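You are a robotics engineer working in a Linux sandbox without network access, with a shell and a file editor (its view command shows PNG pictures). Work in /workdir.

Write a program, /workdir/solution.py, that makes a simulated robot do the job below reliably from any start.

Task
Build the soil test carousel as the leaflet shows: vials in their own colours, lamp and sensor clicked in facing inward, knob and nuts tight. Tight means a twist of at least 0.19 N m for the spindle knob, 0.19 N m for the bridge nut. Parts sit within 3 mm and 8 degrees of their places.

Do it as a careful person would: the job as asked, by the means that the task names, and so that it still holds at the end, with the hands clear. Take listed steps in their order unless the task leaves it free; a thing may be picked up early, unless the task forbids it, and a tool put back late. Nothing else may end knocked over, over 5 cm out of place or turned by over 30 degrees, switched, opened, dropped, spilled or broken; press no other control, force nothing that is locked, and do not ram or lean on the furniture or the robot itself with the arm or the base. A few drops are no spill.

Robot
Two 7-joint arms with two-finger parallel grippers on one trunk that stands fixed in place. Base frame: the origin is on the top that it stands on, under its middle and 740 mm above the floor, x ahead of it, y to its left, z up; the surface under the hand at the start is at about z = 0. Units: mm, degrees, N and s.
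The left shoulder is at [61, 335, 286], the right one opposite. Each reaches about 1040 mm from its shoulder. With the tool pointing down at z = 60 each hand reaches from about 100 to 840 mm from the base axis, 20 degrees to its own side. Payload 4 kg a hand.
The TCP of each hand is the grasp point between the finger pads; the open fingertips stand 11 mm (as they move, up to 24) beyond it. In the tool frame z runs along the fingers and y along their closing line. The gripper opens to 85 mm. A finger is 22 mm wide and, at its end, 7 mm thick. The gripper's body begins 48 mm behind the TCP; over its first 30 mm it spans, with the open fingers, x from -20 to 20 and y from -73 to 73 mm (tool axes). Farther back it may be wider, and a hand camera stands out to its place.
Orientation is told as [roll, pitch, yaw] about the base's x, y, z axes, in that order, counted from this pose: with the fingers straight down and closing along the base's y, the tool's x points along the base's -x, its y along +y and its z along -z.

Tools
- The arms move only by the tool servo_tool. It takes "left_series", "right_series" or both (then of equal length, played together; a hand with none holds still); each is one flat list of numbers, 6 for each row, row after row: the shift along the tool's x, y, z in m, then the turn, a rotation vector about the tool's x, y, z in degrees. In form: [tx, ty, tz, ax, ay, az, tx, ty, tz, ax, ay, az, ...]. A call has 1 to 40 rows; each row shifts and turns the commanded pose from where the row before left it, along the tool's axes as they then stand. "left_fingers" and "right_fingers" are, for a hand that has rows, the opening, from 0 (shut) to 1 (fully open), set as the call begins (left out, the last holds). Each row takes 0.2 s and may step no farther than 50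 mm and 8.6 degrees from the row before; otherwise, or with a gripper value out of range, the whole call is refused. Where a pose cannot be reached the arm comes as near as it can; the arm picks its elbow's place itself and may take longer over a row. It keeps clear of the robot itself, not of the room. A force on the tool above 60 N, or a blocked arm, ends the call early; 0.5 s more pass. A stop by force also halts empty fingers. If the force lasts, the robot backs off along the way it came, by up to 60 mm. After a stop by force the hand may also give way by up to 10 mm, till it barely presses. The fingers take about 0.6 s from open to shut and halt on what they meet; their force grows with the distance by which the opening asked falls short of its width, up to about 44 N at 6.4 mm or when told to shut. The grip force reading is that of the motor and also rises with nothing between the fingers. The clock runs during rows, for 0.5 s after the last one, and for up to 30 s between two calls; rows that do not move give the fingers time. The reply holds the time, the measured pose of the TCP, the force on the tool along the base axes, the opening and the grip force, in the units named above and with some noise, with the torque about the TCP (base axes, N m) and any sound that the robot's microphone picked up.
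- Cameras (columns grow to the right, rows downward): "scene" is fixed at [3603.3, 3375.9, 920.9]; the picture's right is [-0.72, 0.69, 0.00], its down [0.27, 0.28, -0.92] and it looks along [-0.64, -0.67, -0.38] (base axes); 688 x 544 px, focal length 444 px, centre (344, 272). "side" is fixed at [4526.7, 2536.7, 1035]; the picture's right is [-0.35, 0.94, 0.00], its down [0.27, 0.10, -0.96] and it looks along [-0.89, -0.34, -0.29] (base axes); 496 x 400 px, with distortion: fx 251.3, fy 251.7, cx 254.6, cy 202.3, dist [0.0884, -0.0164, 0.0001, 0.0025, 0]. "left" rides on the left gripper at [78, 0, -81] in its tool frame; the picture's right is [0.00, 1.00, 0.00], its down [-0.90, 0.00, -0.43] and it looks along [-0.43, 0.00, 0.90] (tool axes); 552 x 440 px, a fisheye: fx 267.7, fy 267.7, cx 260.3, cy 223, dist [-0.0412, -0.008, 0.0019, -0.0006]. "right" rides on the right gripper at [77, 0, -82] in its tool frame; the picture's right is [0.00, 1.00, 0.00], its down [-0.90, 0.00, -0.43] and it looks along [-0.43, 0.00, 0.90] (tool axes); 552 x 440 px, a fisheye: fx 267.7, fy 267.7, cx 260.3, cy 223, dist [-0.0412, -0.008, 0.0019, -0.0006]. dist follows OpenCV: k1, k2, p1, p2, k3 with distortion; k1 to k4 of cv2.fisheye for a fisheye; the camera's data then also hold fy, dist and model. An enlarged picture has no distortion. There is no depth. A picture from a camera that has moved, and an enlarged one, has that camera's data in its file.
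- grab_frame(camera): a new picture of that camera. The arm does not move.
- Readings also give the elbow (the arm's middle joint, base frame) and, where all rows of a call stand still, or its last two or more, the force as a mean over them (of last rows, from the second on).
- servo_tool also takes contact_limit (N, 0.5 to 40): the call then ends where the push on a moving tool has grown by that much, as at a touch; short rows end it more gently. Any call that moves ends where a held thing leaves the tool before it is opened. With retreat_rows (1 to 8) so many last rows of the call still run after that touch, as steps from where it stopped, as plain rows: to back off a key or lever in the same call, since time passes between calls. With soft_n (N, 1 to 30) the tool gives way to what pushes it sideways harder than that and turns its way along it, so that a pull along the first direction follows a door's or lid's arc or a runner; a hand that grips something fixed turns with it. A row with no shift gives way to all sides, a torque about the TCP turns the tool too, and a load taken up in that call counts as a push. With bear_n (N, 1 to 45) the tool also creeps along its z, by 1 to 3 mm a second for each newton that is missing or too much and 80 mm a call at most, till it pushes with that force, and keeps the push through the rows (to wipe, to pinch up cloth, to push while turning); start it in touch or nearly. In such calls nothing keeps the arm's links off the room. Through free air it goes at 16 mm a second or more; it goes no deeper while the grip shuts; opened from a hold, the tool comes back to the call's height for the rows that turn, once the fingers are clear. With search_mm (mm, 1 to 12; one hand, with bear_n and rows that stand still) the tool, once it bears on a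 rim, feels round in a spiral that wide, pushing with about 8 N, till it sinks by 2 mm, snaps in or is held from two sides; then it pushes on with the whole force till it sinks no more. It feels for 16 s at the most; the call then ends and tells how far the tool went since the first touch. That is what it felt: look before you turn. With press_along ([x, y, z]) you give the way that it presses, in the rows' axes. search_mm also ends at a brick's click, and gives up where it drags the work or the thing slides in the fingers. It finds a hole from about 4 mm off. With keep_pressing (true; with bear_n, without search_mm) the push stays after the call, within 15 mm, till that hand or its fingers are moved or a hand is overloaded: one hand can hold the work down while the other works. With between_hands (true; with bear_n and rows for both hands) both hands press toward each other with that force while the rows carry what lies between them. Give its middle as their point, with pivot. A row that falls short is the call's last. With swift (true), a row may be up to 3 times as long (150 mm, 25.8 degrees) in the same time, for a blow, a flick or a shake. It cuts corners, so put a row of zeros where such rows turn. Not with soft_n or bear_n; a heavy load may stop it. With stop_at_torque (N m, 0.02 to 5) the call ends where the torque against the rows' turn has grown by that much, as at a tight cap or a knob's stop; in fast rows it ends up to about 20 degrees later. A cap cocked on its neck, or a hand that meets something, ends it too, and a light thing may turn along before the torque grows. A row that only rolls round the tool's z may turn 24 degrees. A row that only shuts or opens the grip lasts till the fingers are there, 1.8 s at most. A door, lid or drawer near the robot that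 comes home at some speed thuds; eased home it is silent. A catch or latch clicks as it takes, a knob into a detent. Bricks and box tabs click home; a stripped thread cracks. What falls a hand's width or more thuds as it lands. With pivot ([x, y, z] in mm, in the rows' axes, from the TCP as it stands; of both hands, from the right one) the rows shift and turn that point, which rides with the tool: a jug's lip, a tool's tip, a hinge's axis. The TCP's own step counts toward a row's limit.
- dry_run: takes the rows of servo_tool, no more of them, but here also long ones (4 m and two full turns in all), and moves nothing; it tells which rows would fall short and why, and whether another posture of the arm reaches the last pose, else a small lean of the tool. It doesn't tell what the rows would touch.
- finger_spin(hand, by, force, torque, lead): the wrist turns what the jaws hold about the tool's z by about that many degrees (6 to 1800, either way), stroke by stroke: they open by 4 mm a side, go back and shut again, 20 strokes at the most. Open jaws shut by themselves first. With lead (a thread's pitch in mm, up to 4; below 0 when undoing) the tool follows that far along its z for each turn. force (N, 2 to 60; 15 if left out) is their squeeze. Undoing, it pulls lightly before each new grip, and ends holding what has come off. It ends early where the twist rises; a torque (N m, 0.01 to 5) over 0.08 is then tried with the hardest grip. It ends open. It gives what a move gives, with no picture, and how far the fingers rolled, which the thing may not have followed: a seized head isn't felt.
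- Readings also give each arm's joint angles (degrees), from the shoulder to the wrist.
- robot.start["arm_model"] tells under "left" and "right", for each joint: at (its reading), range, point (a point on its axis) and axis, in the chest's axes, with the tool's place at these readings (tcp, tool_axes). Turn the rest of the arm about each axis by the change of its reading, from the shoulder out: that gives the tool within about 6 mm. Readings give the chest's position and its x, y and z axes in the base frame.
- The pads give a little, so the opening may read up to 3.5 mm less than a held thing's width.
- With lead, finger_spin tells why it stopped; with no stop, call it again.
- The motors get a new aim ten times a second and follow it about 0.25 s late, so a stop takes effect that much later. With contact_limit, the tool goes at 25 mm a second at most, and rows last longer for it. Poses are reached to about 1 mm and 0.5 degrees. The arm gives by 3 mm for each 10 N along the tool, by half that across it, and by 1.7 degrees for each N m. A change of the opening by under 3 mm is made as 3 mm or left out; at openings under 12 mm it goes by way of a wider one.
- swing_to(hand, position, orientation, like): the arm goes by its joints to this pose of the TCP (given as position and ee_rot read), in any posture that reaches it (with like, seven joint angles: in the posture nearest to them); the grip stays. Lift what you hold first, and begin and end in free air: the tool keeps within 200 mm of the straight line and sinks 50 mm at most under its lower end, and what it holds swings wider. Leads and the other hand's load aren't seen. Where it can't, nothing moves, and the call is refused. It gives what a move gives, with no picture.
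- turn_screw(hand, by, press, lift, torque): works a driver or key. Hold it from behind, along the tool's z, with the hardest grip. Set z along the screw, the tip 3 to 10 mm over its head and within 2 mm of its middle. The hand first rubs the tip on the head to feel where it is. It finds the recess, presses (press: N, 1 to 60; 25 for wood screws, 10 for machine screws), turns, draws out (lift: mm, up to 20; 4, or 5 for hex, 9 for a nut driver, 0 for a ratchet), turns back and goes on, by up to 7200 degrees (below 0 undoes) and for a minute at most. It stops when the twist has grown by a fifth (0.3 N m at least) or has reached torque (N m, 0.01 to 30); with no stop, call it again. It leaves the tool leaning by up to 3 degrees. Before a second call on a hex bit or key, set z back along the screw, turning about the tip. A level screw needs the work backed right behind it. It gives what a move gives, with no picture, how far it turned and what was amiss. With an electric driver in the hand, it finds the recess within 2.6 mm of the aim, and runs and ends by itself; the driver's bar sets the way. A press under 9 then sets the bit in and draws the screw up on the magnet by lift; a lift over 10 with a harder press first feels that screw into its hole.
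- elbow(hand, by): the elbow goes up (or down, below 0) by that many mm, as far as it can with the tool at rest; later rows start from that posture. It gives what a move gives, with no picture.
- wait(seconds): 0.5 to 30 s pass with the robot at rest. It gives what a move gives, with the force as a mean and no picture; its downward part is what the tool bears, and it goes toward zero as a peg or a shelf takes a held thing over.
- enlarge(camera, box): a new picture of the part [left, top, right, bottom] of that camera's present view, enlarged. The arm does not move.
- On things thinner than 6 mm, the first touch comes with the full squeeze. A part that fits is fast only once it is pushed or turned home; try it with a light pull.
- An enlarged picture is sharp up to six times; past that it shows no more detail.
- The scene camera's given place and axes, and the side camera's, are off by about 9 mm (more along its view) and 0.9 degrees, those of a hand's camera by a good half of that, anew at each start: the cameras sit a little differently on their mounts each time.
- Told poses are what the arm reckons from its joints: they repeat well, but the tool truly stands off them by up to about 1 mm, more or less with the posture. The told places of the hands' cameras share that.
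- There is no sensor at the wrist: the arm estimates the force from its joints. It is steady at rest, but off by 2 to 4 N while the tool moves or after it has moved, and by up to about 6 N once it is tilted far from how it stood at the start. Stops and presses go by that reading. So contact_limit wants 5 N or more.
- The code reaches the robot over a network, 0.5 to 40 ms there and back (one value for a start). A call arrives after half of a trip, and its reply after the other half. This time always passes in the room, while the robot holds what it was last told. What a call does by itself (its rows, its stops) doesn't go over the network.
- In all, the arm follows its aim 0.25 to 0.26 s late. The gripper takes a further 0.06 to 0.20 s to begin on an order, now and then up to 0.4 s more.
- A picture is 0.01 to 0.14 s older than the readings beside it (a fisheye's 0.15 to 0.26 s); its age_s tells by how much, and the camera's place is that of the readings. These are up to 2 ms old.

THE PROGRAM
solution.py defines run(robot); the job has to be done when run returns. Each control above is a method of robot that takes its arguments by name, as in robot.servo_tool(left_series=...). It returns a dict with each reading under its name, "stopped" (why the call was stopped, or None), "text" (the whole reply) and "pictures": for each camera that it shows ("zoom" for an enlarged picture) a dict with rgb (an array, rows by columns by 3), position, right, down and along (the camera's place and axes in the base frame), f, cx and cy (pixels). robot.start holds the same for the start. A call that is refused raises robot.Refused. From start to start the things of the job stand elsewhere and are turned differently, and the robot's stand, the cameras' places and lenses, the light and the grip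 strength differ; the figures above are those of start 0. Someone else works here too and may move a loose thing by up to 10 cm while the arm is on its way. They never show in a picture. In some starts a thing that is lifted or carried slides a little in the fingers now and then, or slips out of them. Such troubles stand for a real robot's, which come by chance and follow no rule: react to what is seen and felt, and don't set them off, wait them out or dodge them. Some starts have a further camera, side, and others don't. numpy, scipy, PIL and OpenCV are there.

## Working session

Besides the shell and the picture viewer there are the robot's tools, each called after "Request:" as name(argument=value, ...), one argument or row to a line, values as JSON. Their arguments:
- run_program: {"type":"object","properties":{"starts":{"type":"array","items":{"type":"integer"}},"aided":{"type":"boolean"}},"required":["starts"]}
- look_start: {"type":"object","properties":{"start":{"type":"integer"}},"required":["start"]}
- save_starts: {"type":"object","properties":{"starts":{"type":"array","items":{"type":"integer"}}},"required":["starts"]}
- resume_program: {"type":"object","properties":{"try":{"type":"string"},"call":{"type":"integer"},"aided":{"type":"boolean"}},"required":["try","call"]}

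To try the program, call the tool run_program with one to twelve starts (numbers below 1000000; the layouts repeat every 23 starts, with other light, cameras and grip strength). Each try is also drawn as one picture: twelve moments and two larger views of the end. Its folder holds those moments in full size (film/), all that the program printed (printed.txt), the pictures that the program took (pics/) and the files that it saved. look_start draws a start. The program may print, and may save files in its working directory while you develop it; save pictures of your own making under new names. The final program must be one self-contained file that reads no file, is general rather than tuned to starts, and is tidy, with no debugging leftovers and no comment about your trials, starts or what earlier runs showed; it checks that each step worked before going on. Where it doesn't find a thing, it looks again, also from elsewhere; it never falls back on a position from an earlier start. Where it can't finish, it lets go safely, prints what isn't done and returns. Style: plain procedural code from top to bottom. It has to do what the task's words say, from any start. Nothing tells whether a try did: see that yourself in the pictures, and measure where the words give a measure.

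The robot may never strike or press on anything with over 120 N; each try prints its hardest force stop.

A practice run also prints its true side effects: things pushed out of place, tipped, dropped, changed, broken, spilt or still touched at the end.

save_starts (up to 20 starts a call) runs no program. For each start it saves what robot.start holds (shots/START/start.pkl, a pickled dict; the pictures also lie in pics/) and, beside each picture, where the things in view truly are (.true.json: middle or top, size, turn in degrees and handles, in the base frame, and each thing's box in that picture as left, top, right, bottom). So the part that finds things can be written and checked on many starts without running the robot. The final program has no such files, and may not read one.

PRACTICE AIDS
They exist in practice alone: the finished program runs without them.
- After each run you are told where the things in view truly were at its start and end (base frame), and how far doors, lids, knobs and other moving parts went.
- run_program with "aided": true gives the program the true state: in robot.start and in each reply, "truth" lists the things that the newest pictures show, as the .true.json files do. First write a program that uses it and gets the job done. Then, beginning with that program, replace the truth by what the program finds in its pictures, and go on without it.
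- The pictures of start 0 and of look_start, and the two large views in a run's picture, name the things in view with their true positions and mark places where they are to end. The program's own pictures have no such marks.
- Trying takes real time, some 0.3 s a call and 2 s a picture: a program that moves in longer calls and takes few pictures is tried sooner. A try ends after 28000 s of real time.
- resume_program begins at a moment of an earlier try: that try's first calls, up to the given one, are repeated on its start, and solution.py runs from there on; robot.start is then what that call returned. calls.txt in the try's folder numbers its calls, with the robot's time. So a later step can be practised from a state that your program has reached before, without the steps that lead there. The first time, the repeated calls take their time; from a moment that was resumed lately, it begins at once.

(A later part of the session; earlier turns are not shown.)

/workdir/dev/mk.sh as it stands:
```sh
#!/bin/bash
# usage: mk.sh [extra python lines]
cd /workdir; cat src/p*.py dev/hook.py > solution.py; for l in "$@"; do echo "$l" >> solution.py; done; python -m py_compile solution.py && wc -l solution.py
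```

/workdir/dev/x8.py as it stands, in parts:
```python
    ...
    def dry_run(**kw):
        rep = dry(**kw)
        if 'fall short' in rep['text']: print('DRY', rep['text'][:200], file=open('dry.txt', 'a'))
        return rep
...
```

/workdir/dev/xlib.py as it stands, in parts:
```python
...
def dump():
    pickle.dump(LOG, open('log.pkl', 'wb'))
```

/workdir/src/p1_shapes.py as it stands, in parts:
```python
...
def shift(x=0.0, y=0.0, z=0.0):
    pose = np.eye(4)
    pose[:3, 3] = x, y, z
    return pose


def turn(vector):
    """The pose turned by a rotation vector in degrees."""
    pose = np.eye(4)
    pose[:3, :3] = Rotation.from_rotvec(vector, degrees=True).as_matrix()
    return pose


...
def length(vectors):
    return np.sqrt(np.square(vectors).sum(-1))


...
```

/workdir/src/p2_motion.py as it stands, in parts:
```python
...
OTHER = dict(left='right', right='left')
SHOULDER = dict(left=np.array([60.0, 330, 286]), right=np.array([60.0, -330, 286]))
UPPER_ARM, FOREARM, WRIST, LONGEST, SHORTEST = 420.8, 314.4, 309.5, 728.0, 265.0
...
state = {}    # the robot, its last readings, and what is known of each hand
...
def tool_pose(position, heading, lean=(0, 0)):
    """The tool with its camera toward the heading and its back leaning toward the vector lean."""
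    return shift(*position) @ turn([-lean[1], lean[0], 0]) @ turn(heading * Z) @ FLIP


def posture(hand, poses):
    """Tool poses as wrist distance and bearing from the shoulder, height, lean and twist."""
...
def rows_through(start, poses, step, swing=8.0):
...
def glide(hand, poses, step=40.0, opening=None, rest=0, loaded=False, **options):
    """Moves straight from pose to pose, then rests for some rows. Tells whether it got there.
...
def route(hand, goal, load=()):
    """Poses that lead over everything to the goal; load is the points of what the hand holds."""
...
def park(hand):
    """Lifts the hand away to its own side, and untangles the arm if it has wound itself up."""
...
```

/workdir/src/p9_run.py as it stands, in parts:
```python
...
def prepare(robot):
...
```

View /workdir/pics/m.png

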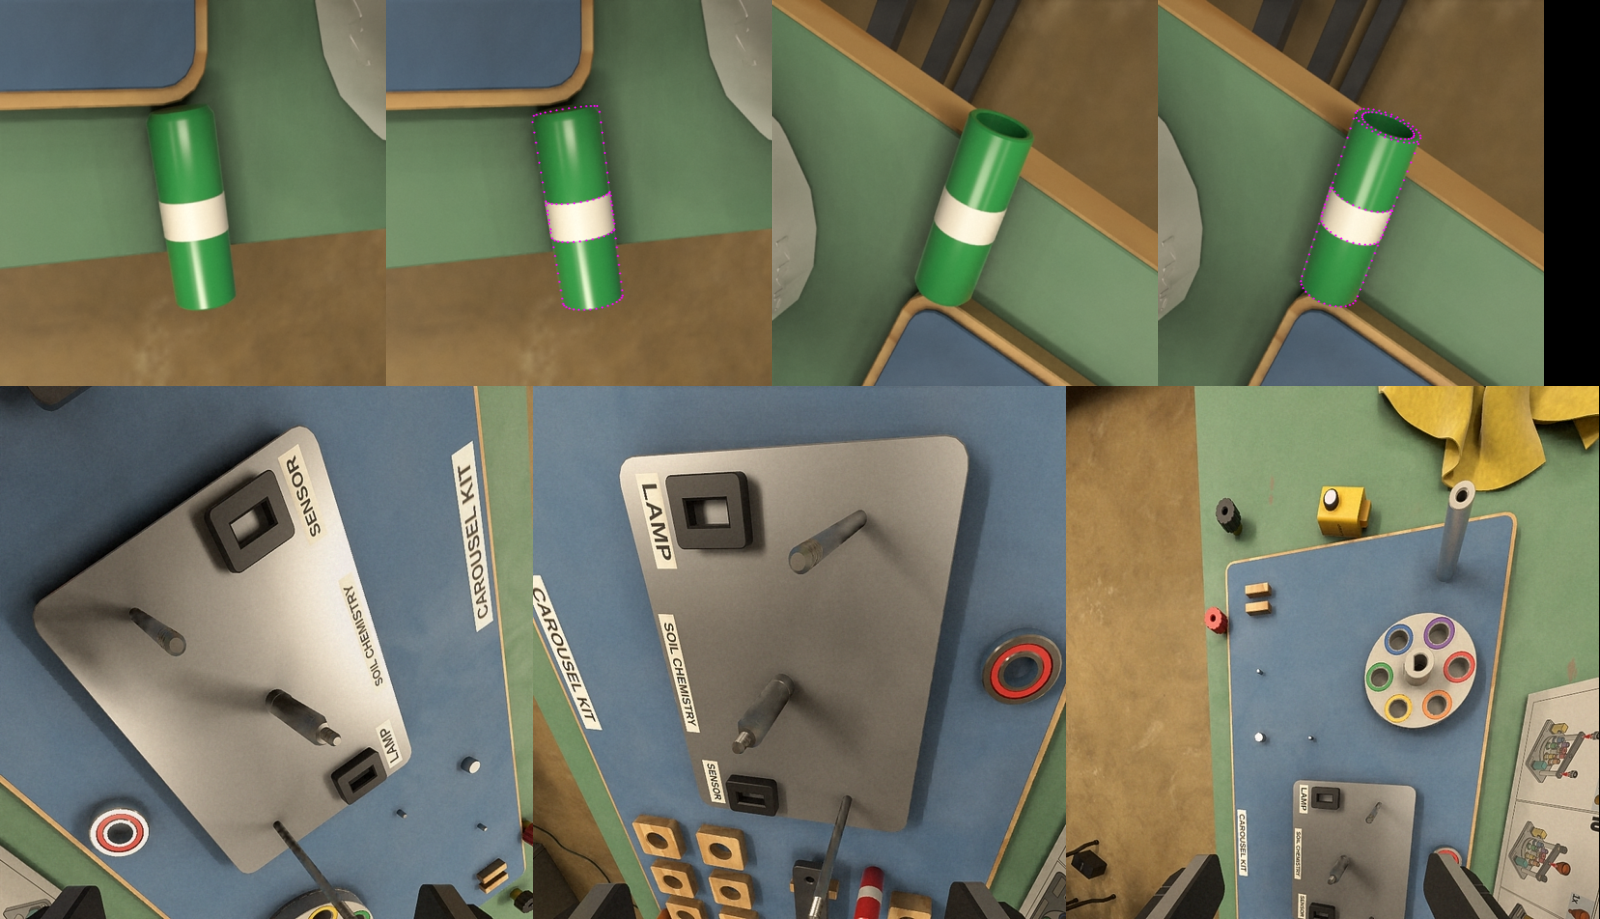

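```bash
cd /workdir; cat > dev/e2.py <<'EOF'
def run(robot):
    prepare(robot); out=[]; rng=np.random.default_rng(1)
    for hand,n in (('left',520),('right',260)):
        park(OTHER[hand]); state[hand]['parked']=False
        glide(hand,route(hand,tool_pose([400,SHOULDER[hand][1]*.6,200],0)),45)
        k=0
        while k<n:
            r=rng.uniform(70,190); b=rng.uniform(-90,80); at=SHOULDER['left']*[1,1,0]+turn(b*Z)[:3,0]*r+rng.uniform(15,45)*Z
            lean=turn(rng.uniform(0,360)*Z)[:2,0]*rng.uniform(0 if hand=='right' else 15,75)
            tool=tool_pose(at,rng.uniform(0,360),lean); st=posture(hand,tool)
            w=tool[:3,3]-WRIST*tool[:3,2]-SHOULDER[hand]
            if not(235<length(w)<728 and st[0]>130 and abs(st[5])<160 and abs(st[1])<140 and abs(tool[2,1])<.75): continue
            k+=1
            poses=route(hand,shift(z=60)@tool)
            samples=[poses[i] for i in np.unique(np.linspace(0,len(poses)-1,14).round().astype(int))]
            rows=rows_through(state[hand]['aim'],[*samples,tool],4000,170)
            try: t=robot.dry_run(**{f'{hand}_series':[float(v) for row in rows for v in row]})['text']
            except robot.Refused as e: t='refused '+str(e)
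            out.append((hand,tool,len(rows),t))
    pickle.dump(out,open('probe.pkl','wb'))
EOF
dev/mk.sh "$(cat dev/e2.py)"
```

```text
1911 solution.py
```

Request:
run_program(
  starts=[56],
)

```text
start 56: the program ran to its end; ended at 60 s after 785 calls; force stops 0; side effects: none; picture: runs/021_start56/film.png
truly, at the start (base frame, mm): spindle bearing middle [513.0, 69.0, 17.0], turned -112.0 degrees; vial carousel middle [715.0, 119.0, 35.0], turned -176.0 degrees; red vial middle [343.0, 127.0, 37.0], turned -70.0 degrees; orange vial middle [223.0, 345.0, 37.0], turned 101.0 degrees; yellow vial middle [247.0, 68.0, 37.0], turned -1.0 degrees; green vial middle [144.0, 387.0, 9.0], turned -174.0 degrees; blue vial middle [107.0, 152.0, 26.0], turned 172.0 degrees; purple vial middle [145.0, 176.0, 37.0], turned 34.0 degrees; long spacer middle [815.0, 100.0, 52.0], turned -180.0 degrees; long spacer middle [185.0, 100.0, 52.0], turned -180.0 degrees; funnel bridge middle [272.0, 175.0, 29.0], turned -180.0 degrees; feed funnel middle [133.0, 63.0, 26.0], turned 1.0 degrees; spindle knob middle [792.0, 369.0, 12.0], turned 52.0 degrees; test lamp middle [883.0, 207.0, 15.0], turned -102.0 degrees; colour sensor middle [102.0, 234.0, 13.0], turned 24.0 degrees; bridge nut middle [900.0, 347.0, 12.0], turned 167.0 degrees
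truly, at the end (base frame, mm): spindle bearing middle [513.0, 69.0, 17.0], turned -112.0 degrees; vial carousel middle [715.0, 119.0, 35.0], turned -176.0 degrees; red vial middle [343.0, 127.0, 37.0], turned -70.0 degrees; orange vial middle [223.0, 345.0, 37.0], turned 101.0 degrees; yellow vial middle [247.0, 68.0, 37.0], turned -1.0 degrees; green vial middle [144.0, 387.0, 9.0], turned -174.0 degrees; blue vial middle [107.0, 152.0, 26.0], turned 172.0 degrees; purple vial middle [145.0, 176.0, 37.0], turned 34.0 degrees; long spacer middle [185.0, 100.0, 52.0], turned -180.0 degrees; funnel bridge middle [272.0, 175.0, 29.0], turned -180.0 degrees; feed funnel middle [133.0, 63.0, 26.0], turned 1.0 degrees; spindle knob middle [792.0, 369.0, 12.0], turned 52.0 degrees; test lamp middle [883.0, 207.0, 15.0], turned -102.0 degrees; colour sensor middle [102.0, 234.0, 13.0], turned 24.0 degrees; bridge nut middle [900.0, 347.0, 12.0], turned 167.0 degrees; bridge nut middle [166.0, 310.0, 23.0], turned -138.0 degrees
```

```bash
cd /workdir; ls; wc -l src/*.py; cat src/p1_shapes.py src/p2_motion.py
```

```text
__pycache__
dev
pics
runs
shots
solution.py
src
src_017
start0
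truth_table.py
  358 src/p1_shapes.py
  222 src/p2_motion.py
  132 src/p3_camera.py
  174 src/p4_vision.py
  198 src/p5_search.py
  209 src/p6_plan.py
  139 src/p7_track.py
  308 src/p8_hands.py
   37 src/p9_run.py
 1777 total
"""Builds the soil test carousel.

Every thing is a set of convex solids. The hand cameras find a thing by its colours and measure it
by its edges; a height map of all things keeps the hands clear. A part that cannot be taken the way
it has to go in is first set down in a better pose. Lengths are mm, angles degrees, poses 4 x 4.
The kit's frame has its origin on the table under the spindle, x away from the leaflet and
y toward the sensor.
"""
import functools
import itertools
import math

import cv2
import numpy as np
from scipy.ndimage import gaussian_filter, maximum_filter1d
from scipy.spatial.transform import Rotation

# ---------------------------------------------------------------- poses

X, Y, Z = np.eye(3)
STILL = np.eye(4)
RANDOM = np.random.default_rng(0)


def shift(x=0.0, y=0.0, z=0.0):
    pose = np.eye(4)
    pose[:3, 3] = x, y, z
    return pose


def turn(vector):
    """The pose turned by a rotation vector in degrees."""
    pose = np.eye(4)
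    pose[:3, :3] = Rotation.from_rotvec(vector, degrees=True).as_matrix()
    return pose


def inverse(pose):
    return np.linalg.inv(pose)


def carried(pose, points):
    """Points moved by a pose, or by each of a stack of poses."""
    moved = np.asarray(points, float) @ np.swapaxes(pose[..., :3, :3], -1, -2)
    return moved + (pose[:3, 3] if pose.ndim == 2 else pose[:, None, :3, 3])


def length(vectors):
    return np.sqrt(np.square(vectors).sum(-1))


def unit(vectors):
    return vectors / np.maximum(length(vectors), 1e-9)[..., None]


def angle_between(a, b):
    return np.degrees(np.arccos(np.clip((unit(a) * unit(b)).sum(-1), -1, 1)))


def turn_of(pose):
    return Rotation.from_matrix(pose[:3, :3]).as_rotvec(degrees=True)


def wrapped(angle):
    return (angle + 180) % 360 - 180


def nudged(pose, step, pivot):
    """The pose shifted by step[:3] and turned by step[3:] (radians) about the pivot."""
    return shift(*(pivot + step[:3])) @ turn(np.degrees(step[3:])) @ shift(*-pivot) @ pose


# ---------------------------------------------------------------- solids

def oblong(a, b, corner=0.0):
    """The outline of a rectangle with half sides a, b and round corners."""
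    steps = 0 if corner == 0 else 3 if corner < 4 else 8 if corner < 20 else 16
    ring = []
    for quarter, (sx, sy) in enumerate([(1, 1), (-1, 1), (-1, -1), (1, -1)]):
        for t in np.linspace(quarter, quarter + 1, steps + 1) * math.pi / 2:
            ring.append([sx * (a - corner) + corner * math.cos(t), sy * (b - corner) + corner * math.sin(t)])
    ring = np.array(ring)
    return ring[length(ring - np.roll(ring, 1, 0)) > 1e-6]


def circle(radius):
    return oblong(radius, radius, radius) * 1.002


def outline(points):
    return cv2.convexHull(np.float32(points))[:, 0].astype(float)


def solid(colour, ring, low, high, pose=STILL, taper=1.0, shown='all', spacing=2.5):
    """A convex solid over an outline, with its planes and with points on its edges and faces.

    shown is 'top' for a mark on a face, 'side' for a band and 'none' for a mere obstacle.
    """
    n = len(ring)
    foot = carried(pose, np.c_[ring, np.full(n, low)])
    head = carried(pose, np.c_[ring * taper, np.full(n, high)])
    up, after = pose[:3, 2], np.roll(np.arange(n), -1)
    normals = unit(np.cross(foot[after] - foot, head - foot))
    planes = np.vstack([np.c_[normals, (normals * foot).sum(1)], [*up, up @ head[0]], [*-up, -up @ foot[0]]])
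    sides = normals * (shown in ('all', 'side'))
    top, bottom = up * (shown in ('all', 'top')), -up * (shown == 'all')

    edges = []
    for i, j in enumerate(after):
        rise = unit(head[i] + head[j] - foot[i] - foot[j])
        run = unit(foot[j] - foot[i])
        for start, end, first, second, into_first, into_second in [
                (head[i], head[j], sides[i], top, -rise, np.cross(up, run)),
                (foot[i], foot[j], sides[i], bottom, rise, np.cross(up, run)),
                (foot[j], head[j], sides[i], sides[j], -run, unit(foot[after[j]] - foot[j]))]:
            if first.any() or second.any():
                count = max(1, round(length(end - start) / spacing))
                edges += [[start + (end - start) * (k + 0.5) / count, unit(end - start),
                           first, second, into_first, into_second] for k in range(count)]

    skin = []
    middle = head.mean(0)
    walls = length(np.cross(foot[after] - foot + head[after] - head, head - foot)) / 2
    lids = length(np.cross(head - middle, head[after] - middle)) / 2
    for face, areas in [('side', walls), ('top', lids), ('bottom', lids / taper ** 2)]:
        count = math.ceil(areas.sum() / (1.4 * spacing) ** 2) if shown in (face, 'all', 'none') else 0
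        u = (np.arange(count)[:, None] + 0.5) / max(count, 1)
        v = np.interp(np.arange(count) * 0.618034 % 1, np.r_[0, areas.cumsum()] / areas.sum(), np.arange(n + 1))
        i, part = v.astype(int), (v % 1)[:, None]
        under, over = (rim[i] * (1 - part) + rim[after[i]] * part for rim in (foot, head))
        if face == 'side':
            skin.append(np.stack([under + (over - under) * u, normals[i]], 1))
        else:
            centre, rim, normal = (middle, over, up) if face == 'top' else (foot.mean(0), under, -up)
            skin.append(np.stack([centre + (rim - centre) * np.sqrt(u), 0 * rim + normal], 1))

    corners = np.vstack([foot, head])
    return dict(colour=colour, shown=shown, corners=corners, planes=planes, centre=corners.mean(0),
                radius=length(corners - corners.mean(0)).max(), area=(1.4 * spacing) ** 2,
                edges=np.array(edges).reshape(-1, 6, 3), skin=np.vstack(skin))


def mark(colour, ring, height, pose=STILL, spacing=2.5):
    return solid(colour, ring, height - 0.6, height, pose, shown='top', spacing=spacing)


def shape(solids, **facts):
    """Solids joined into one thing; a later solid covers an earlier one."""
    skins = []
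    for i, piece in enumerate(solids):
        keep = np.ones(len(piece['skin']), bool)
        for j, other in enumerate(solids):
            if j > i or (j < i and other['shown'] == 'all' and piece['shown'] == 'all'):
                keep &= (piece['skin'][:, 0] @ other['planes'][:, :3].T - other['planes'][:, 3]).max(1) > 0.12
        skins.append(piece['skin'][keep])
    corners = np.vstack([piece['corners'] for piece in solids])
    centre = (corners.min(0) + corners.max(0)) / 2
    return dict(solids=solids, corners=corners, centre=centre, radius=length(corners - centre).max(),
                edges=np.vstack([piece['edges'] for piece in solids]), skin=np.vstack(skins),
                edge_colour=np.concatenate([[piece['colour']] * len(piece['edges']) for piece in solids]),
                skin_colour=np.concatenate([[piece['colour']] * len(s) for piece, s in zip(solids, skins)]),
                skin_area=np.concatenate([[piece['area']] * len(s) for piece, s in zip(solids, skins)]), **facts)


def hidden(points, eye, scene):
    """Which points the scene, a list of (shape, pose), hides from the eye."""
    blocked = np.zeros(len(points), bool)
    sight = unit(points - eye)
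    for form, pose in scene:
        offset = carried(pose, form['centre']) - eye
        near = np.flatnonzero(length(np.cross(sight, offset)) < form['radius'])
        if not len(near):
            continue
        back = inverse(pose)
        start, rays = carried(back, eye), (points[near] - eye) @ back[:3, :3].T
        for piece in form['solids']:
            if piece['shown'] not in ('all', 'none'):
                continue
            close = length(np.cross(unit(rays), piece['centre'] - start)) < piece['radius']
            if close.any():
                slope = rays[close] @ piece['planes'][:, :3].T + 1e-9
                cut = (piece['planes'][:, 3] - 0.15 - piece['planes'][:, :3] @ start) / slope
                enter = np.where(slope < 0, cut, 0).max(1).clip(0)
                leave = np.where(slope > 0, cut, 1).min(1).clip(None, 1)
                blocked[near[close]] |= enter < leave
    return blocked


# ---------------------------------------------------------------- the kit

MAT_TOP, PLATE_TOP = 11.0, 26.0
POST = np.array([-38.8, 74.0])
SOCKET = np.array([26.2, 78.0])
RING_RADIUS = 39.0
RING_ANGLE = dict(green=0, yellow=60, orange=120, red=180, purple=240, blue=300)
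FLIP = turn(180 * X)


def ring_place(colour):
    return turn(RING_ANGLE[colour] * Z) @ shift(RING_RADIUS)


def board_shape():
    middle = shift(12.5)
    solids = [solid('wood', oblong(160, 360, 12), 0, 9.5, middle, shown='top', spacing=12),
              mark('mat', oblong(156, 356, 9), 10, middle, spacing=12),
              solid('mat', oblong(156, 356, 9), 0, MAT_TOP, middle, shown='none', spacing=200),
              mark('white', oblong(7.1, 50.1), MAT_TOP + 0.1, shift(156.5), spacing=5),
              solid('wood', oblong(15.8, 15.8, 2), MAT_TOP, 28.5, shift(-92.5, 190), spacing=5)]
    for x in (67.5, 127.5):
        solids += [solid('wood', oblong(18.9, 18.9, 3), MAT_TOP, 22.4, shift(x, y), spacing=5) for y in (150, 205, 260)]
    for y in (-319.5, -300.5, 300.5, 319.5):
        solids.append(solid('wood', oblong(14.6, 4.3), MAT_TOP, 20.7, shift(122.5, y), spacing=5))
    for y in (178, 278):
        solids.append(solid('wood', oblong(19.9, 4.9), MAT_TOP, 24.5, shift(-12.5, y), spacing=5))
    for x, y, radius, top in [(122.5, -150, 5.5, 20), (52.5, -150, 2, 20), (122.5, -230, 2, 20), (47.5, 315, 2, 20),
                              (-87.5, -315, 2.5, 47), (-87.5, 315, 2.5, 47)]:
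        solids.append(solid('steel', circle(radius), MAT_TOP, top, shift(x, y), shown='none'))
    return shape(solids)


def plate_shape():
    solids = [solid('steel', oblong(74.7, 97.6, 10), MAT_TOP, PLATE_TOP - 0.3, shift(-3.8), spacing=6),
              solid('steel', outline(np.minimum(circle(6.85), [4.3, 9])), PLATE_TOP, 82.7, spacing=4),
              solid('steel', circle(2.9), 82.7, 95, spacing=4),
              mark('white', oblong(4.7, 35), PLATE_TOP + 0.1, shift(63.2), spacing=4)]
    for side in (-1, 1):
        socket = shift(SOCKET[0], side * SOCKET[1])
        solids += [solid('steel', circle(2.95), PLATE_TOP, 123, shift(POST[0], side * POST[1]), spacing=4),
                   solid('black', oblong(17, 13, 3), PLATE_TOP, 34.3, socket),
                   mark('white', oblong(5.7, 18.1), PLATE_TOP + 0.1, shift(56.2, side * 74), spacing=4)]
    return shape(solids)


def surroundings_shape():
    """Room for the leaflet on its stand and for the cloth."""
    solids = []
    for k in range(19):
        front = -165 - 8 * k
        solids.append(solid('white', oblong((front + 440) / 2, 310), 0, 14 + 14 * k, shift((front - 440) / 2),
                            shown='none', spacing=200))
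    cloth = outline([(110, -80), (110, 10), (38, 100), (-13, 110), (-92, 84), (-120, -50), (-105, -88), (0, -102)])
    solids += [solid(colour, cloth, 0, height, shift(-122, -496), shown='none', spacing=200)
               for colour, height in [('yellow', 15), ('any', 50)]]
    return shape(solids)


def robot_shape():
    """The trunk and the columns of the arms, in the base frame."""
    return shape([solid('white', circle(radius), 0, 360, shift(x, y), shown='none', spacing=200)
                  for x, y, radius in [(0, 0, 60), (60, 330, 50), (60, -330, 50)]])


def grip(low, high, width, ways=(0,), frame=STILL):
    """A stretch of the frame's z axis by which a part may be held; the ways to close on it count from y."""
    return low, high, width, ways, frame


def end_grips(size, half):
    """Grips from end to end, for a part that lies where the hand has no room across it."""
    return [grip(-half, half, size, (0, 180), shift(z=size / 2) @ turn(angle * Z) @ turn(90 * X)) for angle in (-90, 90)]


def part(solids, key, grips, **facts):
    """A loose part, with its telling colour and its grips.

    It may be round, go in either way up (flips) or look alike from several sides, and goes in with the
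    tool slanted by slant at most. One that is screwed down, or pressed home with the fingers open by
    press, first stands proud of its seat. The telltale is the way from which to see how it is turned.
    """
    usual = dict(round=True, flips=False, sides=1, slant=12, screw=False, press=None, proud=0, telltale=Z, mouth=None)
    return shape(solids, key=key, grips=grips, **{**usual, **facts})


def bearing_shape():
    solids = [solid('steel', circle(16.8), 0.2, 11.8)]
    for face in (STILL, shift(z=12) @ FLIP):
        solids += [mark('red', circle(13.45), 12.02, face, 2), mark('any', circle(9.9), 12.04, face, 2)]
    return part(solids, 'red', [grip(0, 12, 33.4)], flips=True, slant=8, press=22, proud=55)


def carousel_shape():
    solids = [solid('white', circle(54.9), 0.3, 19.8, spacing=5), solid('white', circle(13.3), 19.8, 47.7, spacing=4)]
    for colour in RING_ANGLE:
        solids += [mark(colour, circle(14.45), 20.3, ring_place(colour), 3),
                   mark('any', circle(10.5), 20.35, ring_place(colour), 3)]
    return part(solids, 'white', [grip(20, 48, 26.4, range(0, 360, 30))], round=False, slant=8)


def nut_shape(colour):
    solids = [solid('brass', circle(7.5), 0.4, 11.7, spacing=2), solid(colour, circle(12.7), 11.7, 23.8, spacing=2),
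              mark('any', circle(3.6), 23.82, spacing=2), mark('any', circle(3.5), -0.38, FLIP, 2)]
    return part(solids, colour, [grip(12, 24, 25.2), grip(0, 11, 15)], slant=3, screw=True, proud=6.3)


def vial_shape(colour):
    solids = [solid(colour, circle(8.75), 0.6, 51.8), solid('white', circle(8.9), 22.1, 32.3, shown='side'),
              mark(colour, circle(7), 51.82)]
    return part(solids, colour, [grip(0, 52, 17.8), end_grips(52, 7)[0]], slant=22, mouth=(7.9, 51.8))


def module_shape(colour):
    """The lamp or the sensor, with its lens toward y."""
    lens = shift(z=39) @ turn(-90 * X)
    solids = [solid('brass', oblong(8.9, 3.8, 1), 0.3, 8.1, spacing=2), solid(colour, oblong(14.9, 11.9, 3.5), 8.1, 52.1, spacing=3),
              solid('black', circle(7.7), 11.9, 16.8, lens, spacing=2), mark('white', circle(6.5), 16.9, lens, 2)]
    grips = [grip(8, 52, 30, (90, 270)), grip(32, 46, 28.8, (0, 180), shift(y=2.45)), *end_grips(52, 8)]
    return part(solids, colour, grips, round=False, sides=4, press=0, proud=3, telltale=Y)


def spacer_shape():
    solids = [solid('steel', circle(8.92), 0.4, 80.6, spacing=3),
              mark('black', circle(3.8), 80.62, spacing=2), mark('black', circle(3.8), -0.38, FLIP, 2)]
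    return part(solids, 'steel', [grip(0, 81, 18)], flips=True, slant=22)


def bridge_shape():
    """The bridge, with its length along y."""
    solids = [solid('black', oblong(13.75, 87.7, 5), 0.1, 7.9, spacing=4)]
    for face in (STILL, shift(z=8) @ FLIP):
        solids += [mark('any', circle(radius), 7.92, face @ shift(y=y), 2)
                   for y, radius in [(-POST[1], 4.37), (0, 7), (POST[1], 4.37)]]
    grips = [grip(0, 8, 28, (90, 270), shift(y=y)) for y in (-28, 0, 28)]
    return part(solids, 'black', grips, round=False, flips=True, slant=22)


def funnel_shape():
    solids = [solid('orange', circle(5.65), 0.3, 16), solid('orange', circle(10.3), 16, 38.1, taper=22 / 10.3, spacing=3),
              solid('orange', circle(22), 38.1, 52, spacing=3), mark('orange', circle(19.45), 52.02, spacing=3)]
    return part(solids, 'orange', [grip(38, 52, 44)], slant=32)


# ---------------------------------------------------------------- the hand

def tip_of(opening):
    """How far the fingertips stand beyond the TCP."""
    return math.sqrt(57.5 ** 2 - (opening / 2 - 5.7) ** 2) - 33


@functools.cache
def hand_shape(opening):
    """The hand in the tool's frame, with points on its fingers and on the rest of it."""
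    tip, gap, knee = tip_of(opening), opening / 2, min(76, 65 + opening / 7)
    profiles = [(11, 4, [(gap, tip), (gap + 7, tip), (gap + 7, tip - 38), (gap, tip - 38)]),
                (7.5, 4, [(gap + 6, tip - 5), (gap + 12, tip - 6), (gap + 16, tip - 36), (gap + 6, tip - 38)]),
                (14, 6, [(gap + 1, tip - 40), (gap + 17, tip - 32), (gap + 33, tip - 41), (knee, -66),
                         (knee - 5, -90), (12, -100), (12, -55)]),
                (19.5, 6, [(gap + 1, tip - 46), (gap + 15, tip - 41), (26, -70), (6, -60)])]
    solids = [solid('black', outline(points), -half, half, turn(90 * side * Z) @ turn(90 * X), shown='none', spacing=step)
              for half, step, points in profiles for side in (-1, 1)]
    for ring, low, high, x in [(oblong(20, 42), -80, -47, 0), (oblong(31, 42), -100, -75, 0),
                               (circle(38), -180, -97, 0), (oblong(12, 16), -124, -80, -42),
                               (oblong(18, 15), -124, -80, 81), (oblong(24, 45), -178, -124, 60)]:
        solids.append(solid('black', ring, low, high, shift(x), shown='none', spacing=6))
    solids.append(solid('white', circle(48), -360, -180, shown='none', spacing=15))
    points = [np.vstack([piece['skin'][:, 0], piece['corners']]) for piece in solids]
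    rims = [np.linspace(piece['corners'][i], piece['corners'][i + 4], 6) for piece in solids[:4] for i in range(4)]
    return shape(solids[:8], fingers=np.vstack(points[:4] + rims), body=np.vstack(points[4:]))


# ---------------------------------------------------------------- what is known

HANDS = ('left', 'right')
OTHER = dict(left='right', right='left')
SHOULDER = dict(left=np.array([60.0, 330, 286]), right=np.array([60.0, -330, 286]))
UPPER_ARM, FOREARM, WRIST, LONGEST, SHORTEST = 420.8, 314.4, 309.5, 728.0, 265.0
PARKED_JOINTS = [-68, 10, 0, 95, 0, 70, 38]
OPEN = 85
MAP_CORNER, MAP_SIZE = np.array([-300, -900]), (1500, 1800)

shapes = {}   # name -> shape
places = {}   # name -> pose in the base frame, for the things whose place is known
state = {}    # the robot, its last readings, and what is known of each hand


def scene(*without):
    return [(shapes[name], pose) for name, pose in places.items() if name not in without]


def height_maps(*without):
    """The top of everything, widened a little, widened more, and widened for travel."""
    return drawn_maps(tuple((name, pose.tobytes()) for name, pose in places.items() if name not in without))


@functools.lru_cache(3)
def drawn_maps(things):
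    bodies = [carried(np.frombuffer(pose).reshape(4, 4), piece['corners'])
              for name, pose in things for piece in shapes[name]['solids']]
    patches = [(float(corners[:, 2].max()), corners[:, :2]) for corners in bodies]
    tops = np.zeros(MAP_SIZE, np.float32)
    for top, corners in sorted(patches, key=lambda patch: patch[0]):
        ring = cv2.convexHull(np.int32((corners - MAP_CORNER)[:, ::-1] * 8))
        cv2.fillConvexPoly(tops, ring, top, shift=3)
    return [cv2.dilate(tops, cv2.getStructuringElement(form, (size, size)))
            for form, size in [(cv2.MORPH_ELLIPSE, 3), (cv2.MORPH_ELLIPSE, 11), (cv2.MORPH_RECT, 61)]]


def sunk(points, tops):
    """How far the deepest of the points lies under a height map."""
    cell = (points[..., :2] + (0.5 - MAP_CORNER)).astype(int)
    under = tops[cell[..., 0].clip(0, MAP_SIZE[0] - 1), cell[..., 1].clip(0, MAP_SIZE[1] - 1)]
    return (under - points[..., 2]).max(-1)


# ---------------------------------------------------------------- reach

def tool_pose(position, heading, lean=(0, 0)):
    """The tool with its camera toward the heading and its back leaning toward the vector lean."""
    return shift(*position) @ turn([-lean[1], lean[0], 0]) @ turn(heading * Z) @ FLIP


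def posture(hand, poses):
    """Tool poses as wrist distance and bearing from the shoulder, height, lean and twist."""
    x, z = poses[..., :3, 0], poses[..., :3, 2]
    wrist = poses[..., :3, 3] - WRIST * z - SHOULDER[hand]
    bearing = np.degrees(np.arctan2(wrist[..., 1], wrist[..., 0]))
    level = x + (x[..., 2] / np.maximum(1 - z[..., 2], 1e-6))[..., None] * (z - Z)
    twist = wrapped(np.degrees(np.arctan2(level[..., 1], level[..., 0])) - bearing)
    lean = -unit(z[..., :2]) * angle_between(z, -Z)[..., None]
    return np.stack([length(wrist[..., :2]), bearing, poses[..., 2, 3], lean[..., 0], lean[..., 1], twist], -1)


def posed(hand, stance):
    """The tool pose of a posture, drawn in where the arm is too short for it."""
    distance, bearing, height, lean_x, lean_y, twist = stance
    pose = tool_pose([0, 0, height], bearing + twist, (lean_x, lean_y))
    rise = height - WRIST * pose[2, 2] - SHOULDER[hand][2]
    distance = min(distance, math.sqrt(max(LONGEST ** 2 - rise ** 2, 0)))
    pose[:2, 3] = (SHOULDER[hand] + turn(bearing * Z)[:3, 0] * distance + WRIST * pose[:3, 2])[:2]
    return pose


def strain(hand, poses):
    """How awkward each tool pose is for the arm; infinite out of reach."""
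    z = poses[:, :3, 2]
    wrist = poses[:, :3, 3] - WRIST * z - SHOULDER[hand]
    span, way = length(wrist), unit(wrist)
    out = (UPPER_ARM ** 2 - FOREARM ** 2 + span ** 2) / (2 * span)
    elbow = way * out[:, None] + unit(Z - way * way[:, 2:]) * np.sqrt((UPPER_ARM ** 2 - out ** 2).clip(0))[:, None]
    bend = angle_between(wrist - elbow, z)
    stance = posture(hand, poses)
    lean, twist = length(stance[:, 3:5]), np.abs(stance[:, 5])
    cost = ((span - 690).clip(0) / 40 + (bend - 100).clip(0) / 15 + (20 - bend).clip(0) / 10
            + (twist - 110).clip(0) / 50 + (lean / 45) ** 2)
    beside = length((poses[:, :3, 3] - 100 * z - SHOULDER[OTHER[hand]])[:, :2])
    fits = (span < LONGEST) & (span > SHORTEST) & (stance[:, 0] > 170) & (bend < 113) & (twist < 160) & (lean < 62)
    return np.where(fits & (np.abs(stance[:, 1]) < 115) & (beside > 200), cost + (300 - beside).clip(0) / 100, np.inf)


# ---------------------------------------------------------------- moving

def reading(hand, name):
    return np.array(state['reply'][f'{hand}_{name}'], float)


def told(hand):
    pose = shift(*reading(hand, 'position'))
    pose[:3, :3] = Rotation.from_euler('xyz', reading(hand, 'ee_rot'), degrees=True).as_matrix() @ np.diag([-1, 1, -1])
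    return pose


def apart(a, b):
    """The distance and the angle between two poses."""
    return length(a[:3, 3] - b[:3, 3]), length(turn_of(inverse(a) @ b))


def rows_through(start, poses, step, swing=8.0):
    rows = []
    for goal in poses:
        distance, angle = apart(start, goal)
        count = math.ceil(max(distance / step, angle / swing) - 1e-3)
        move, spin = goal[:3, 3] - start[:3, 3], turn_of(inverse(start) @ goal)
        for k in range(count):
            axes = (start @ turn(spin * k / count))[:3, :3]
            rows.append([*(move @ axes / count / 1000), *(spin / count)])
        start = goal
    return rows


def glide(hand, poses, step=40.0, opening=None, rest=0, loaded=False, **options):
    """Moves straight from pose to pose, then rests for some rows. Tells whether it got there.

    The rows add to the commanded pose, which is kept as the hand's aim; a loaded arm stays short of it.
    """
    arm = state[hand]
    rows = rows_through(arm['aim'], poses, step) + [[0.0] * 6] * rest
    if opening is not None:
        options[f'{hand}_fingers'] = opening / OPEN
    whole = True
    for first in range(0, len(rows), 40):
        series = [float(value) for row in rows[first:first + 40] for value in row]
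        state['reply'] = state['robot'].servo_tool(**{f'{hand}_series': series}, **options)
        if state['reply']['stopped'] or 'out of reach' in state['reply']['text']:
            whole = False
            break
    goal, now = (poses[-1] if poses else arm['aim']), told(hand)
    distance, angle = apart(goal, now)
    arm['aim'] = between(goal, now, 0.25 if poses and not (loaded or options.get('contact_limit')) else 0) if whole else now
    return whole and distance < 4 and angle < 3


def between(a, b, share):
    pose = a @ turn(turn_of(inverse(a) @ b) * share)
    pose[:3, 3] += (b[:3, 3] - a[:3, 3]) * share
    return pose


def settle(hand, goal, point=(0, 0, 0), within=0.3):
    """Corrects the last fraction of a millimetre at a point that rides with the tool."""
    for _ in range(4):
        miss = carried(goal, point) - carried(told(hand), point)
        if length(miss[:2]) < within and abs(miss[2]) < 2 * within:
            return
        glide(hand, [shift(*0.8 * miss) @ state[hand]['aim']], rest=1)


def route(hand, goal, load=()):
    """Poses that lead over everything to the goal; load is the points of what the hand holds."""
    start = state[hand]['aim']
    first, last = posture(hand, start), posture(hand, goal)
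    joint = reading(hand, 'joint angles')[6] * (1 if hand == 'right' else -1)
    first[5] += 360 * round((joint - first[5]) / 360)
    change = last - first
    far = math.hypot(change[0], math.radians(change[1]) * max(first[0], last[0])) + 5 * length(change[3:5])
    count = math.ceil(max(far / 35, (abs(change[1] + change[5]) + length(change[3:5])) / 7.5, 1))
    stances = np.linspace(first, last, count + 1)
    form = hand_shape(OPEN)
    points = np.vstack([form['fingers'][::8], form['body'][::8], [[0, 0, 25]], *load])
    tops = np.maximum(height_maps()[0], height_maps('robot')[2])
    for _ in range(3):
        lowest = stances[:, 2] + sunk(carried(np.array([posed(hand, s) for s in stances]), points), tops) + 15
        heights = np.maximum(stances[:, 2], maximum_filter1d(lowest, 5))
        stances[:, 2] = np.minimum(np.maximum.accumulate(heights), np.maximum.accumulate(heights[::-1])[::-1])
    return [posed(hand, stance) for stance in stances] + [goal]


def within_reach(hand, poses):
    """Whether the arm could go through the poses from where it is."""
    series = [float(value) for row in rows_through(state[hand]['aim'], poses, 4000, 170) for value in row]
    try:
        return not series or 'fall short' not in state['robot'].dry_run(**{f'{hand}_series': series})['text']
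    except state['robot'].Refused:
        return False


def travel(hand, goal, opening=None, load=(), onward=()):
    """Takes the hand over everything to the goal, if it can also go onward from there."""
    arm = state[hand]
    park(OTHER[hand])
    if arm['balked'] > 2 and not load:
        park(hand)
    poses = route(hand, goal, load)
    samples = [poses[i] for i in np.unique(np.linspace(0, len(poses) - 1, 14).round().astype(int))]
    if not within_reach(hand, [*samples, *onward]):
        arm['balked'] += 1
        return False
    arm.update(parked=False, balked=0)
    if opening is not None and opening > reading(hand, 'width') + 3:
        glide(hand, poses[:1], 45)
    return glide(hand, poses, 45, opening, rest=1)


def park(hand):
    """Lifts the hand away to its own side, and untangles the arm if it has wound itself up."""
    arm, side = state[hand], 1 if hand == 'left' else -1
    goal = tool_pose(SHOULDER[hand] + [130, 330 * side, 30], 30 * side)
    if arm['parked']:
        return
    arm['parked'] = glide(hand, route(hand, goal), 45)
    if not arm['parked']:
        glide(hand, [arm['aim'] @ shift(z=-120)], 20)
        arm['parked'] = glide(hand, route(hand, goal), 45)
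    wound = np.abs(reading(hand, 'joint angles')[[2, 4]]).max() > 60
    if (wound or not arm['parked']) and told(hand)[2, 3] > 250:
        try:
            state['reply'] = state['robot'].swing_to(hand=hand, position=goal[:3, 3].tolist(), like=PARKED_JOINTS,
                                                     orientation=[0, 0, -150 * side])
            arm.update(aim=told(hand), parked=not state['reply']['stopped'])
        except state['robot'].Refused:
            pass
```

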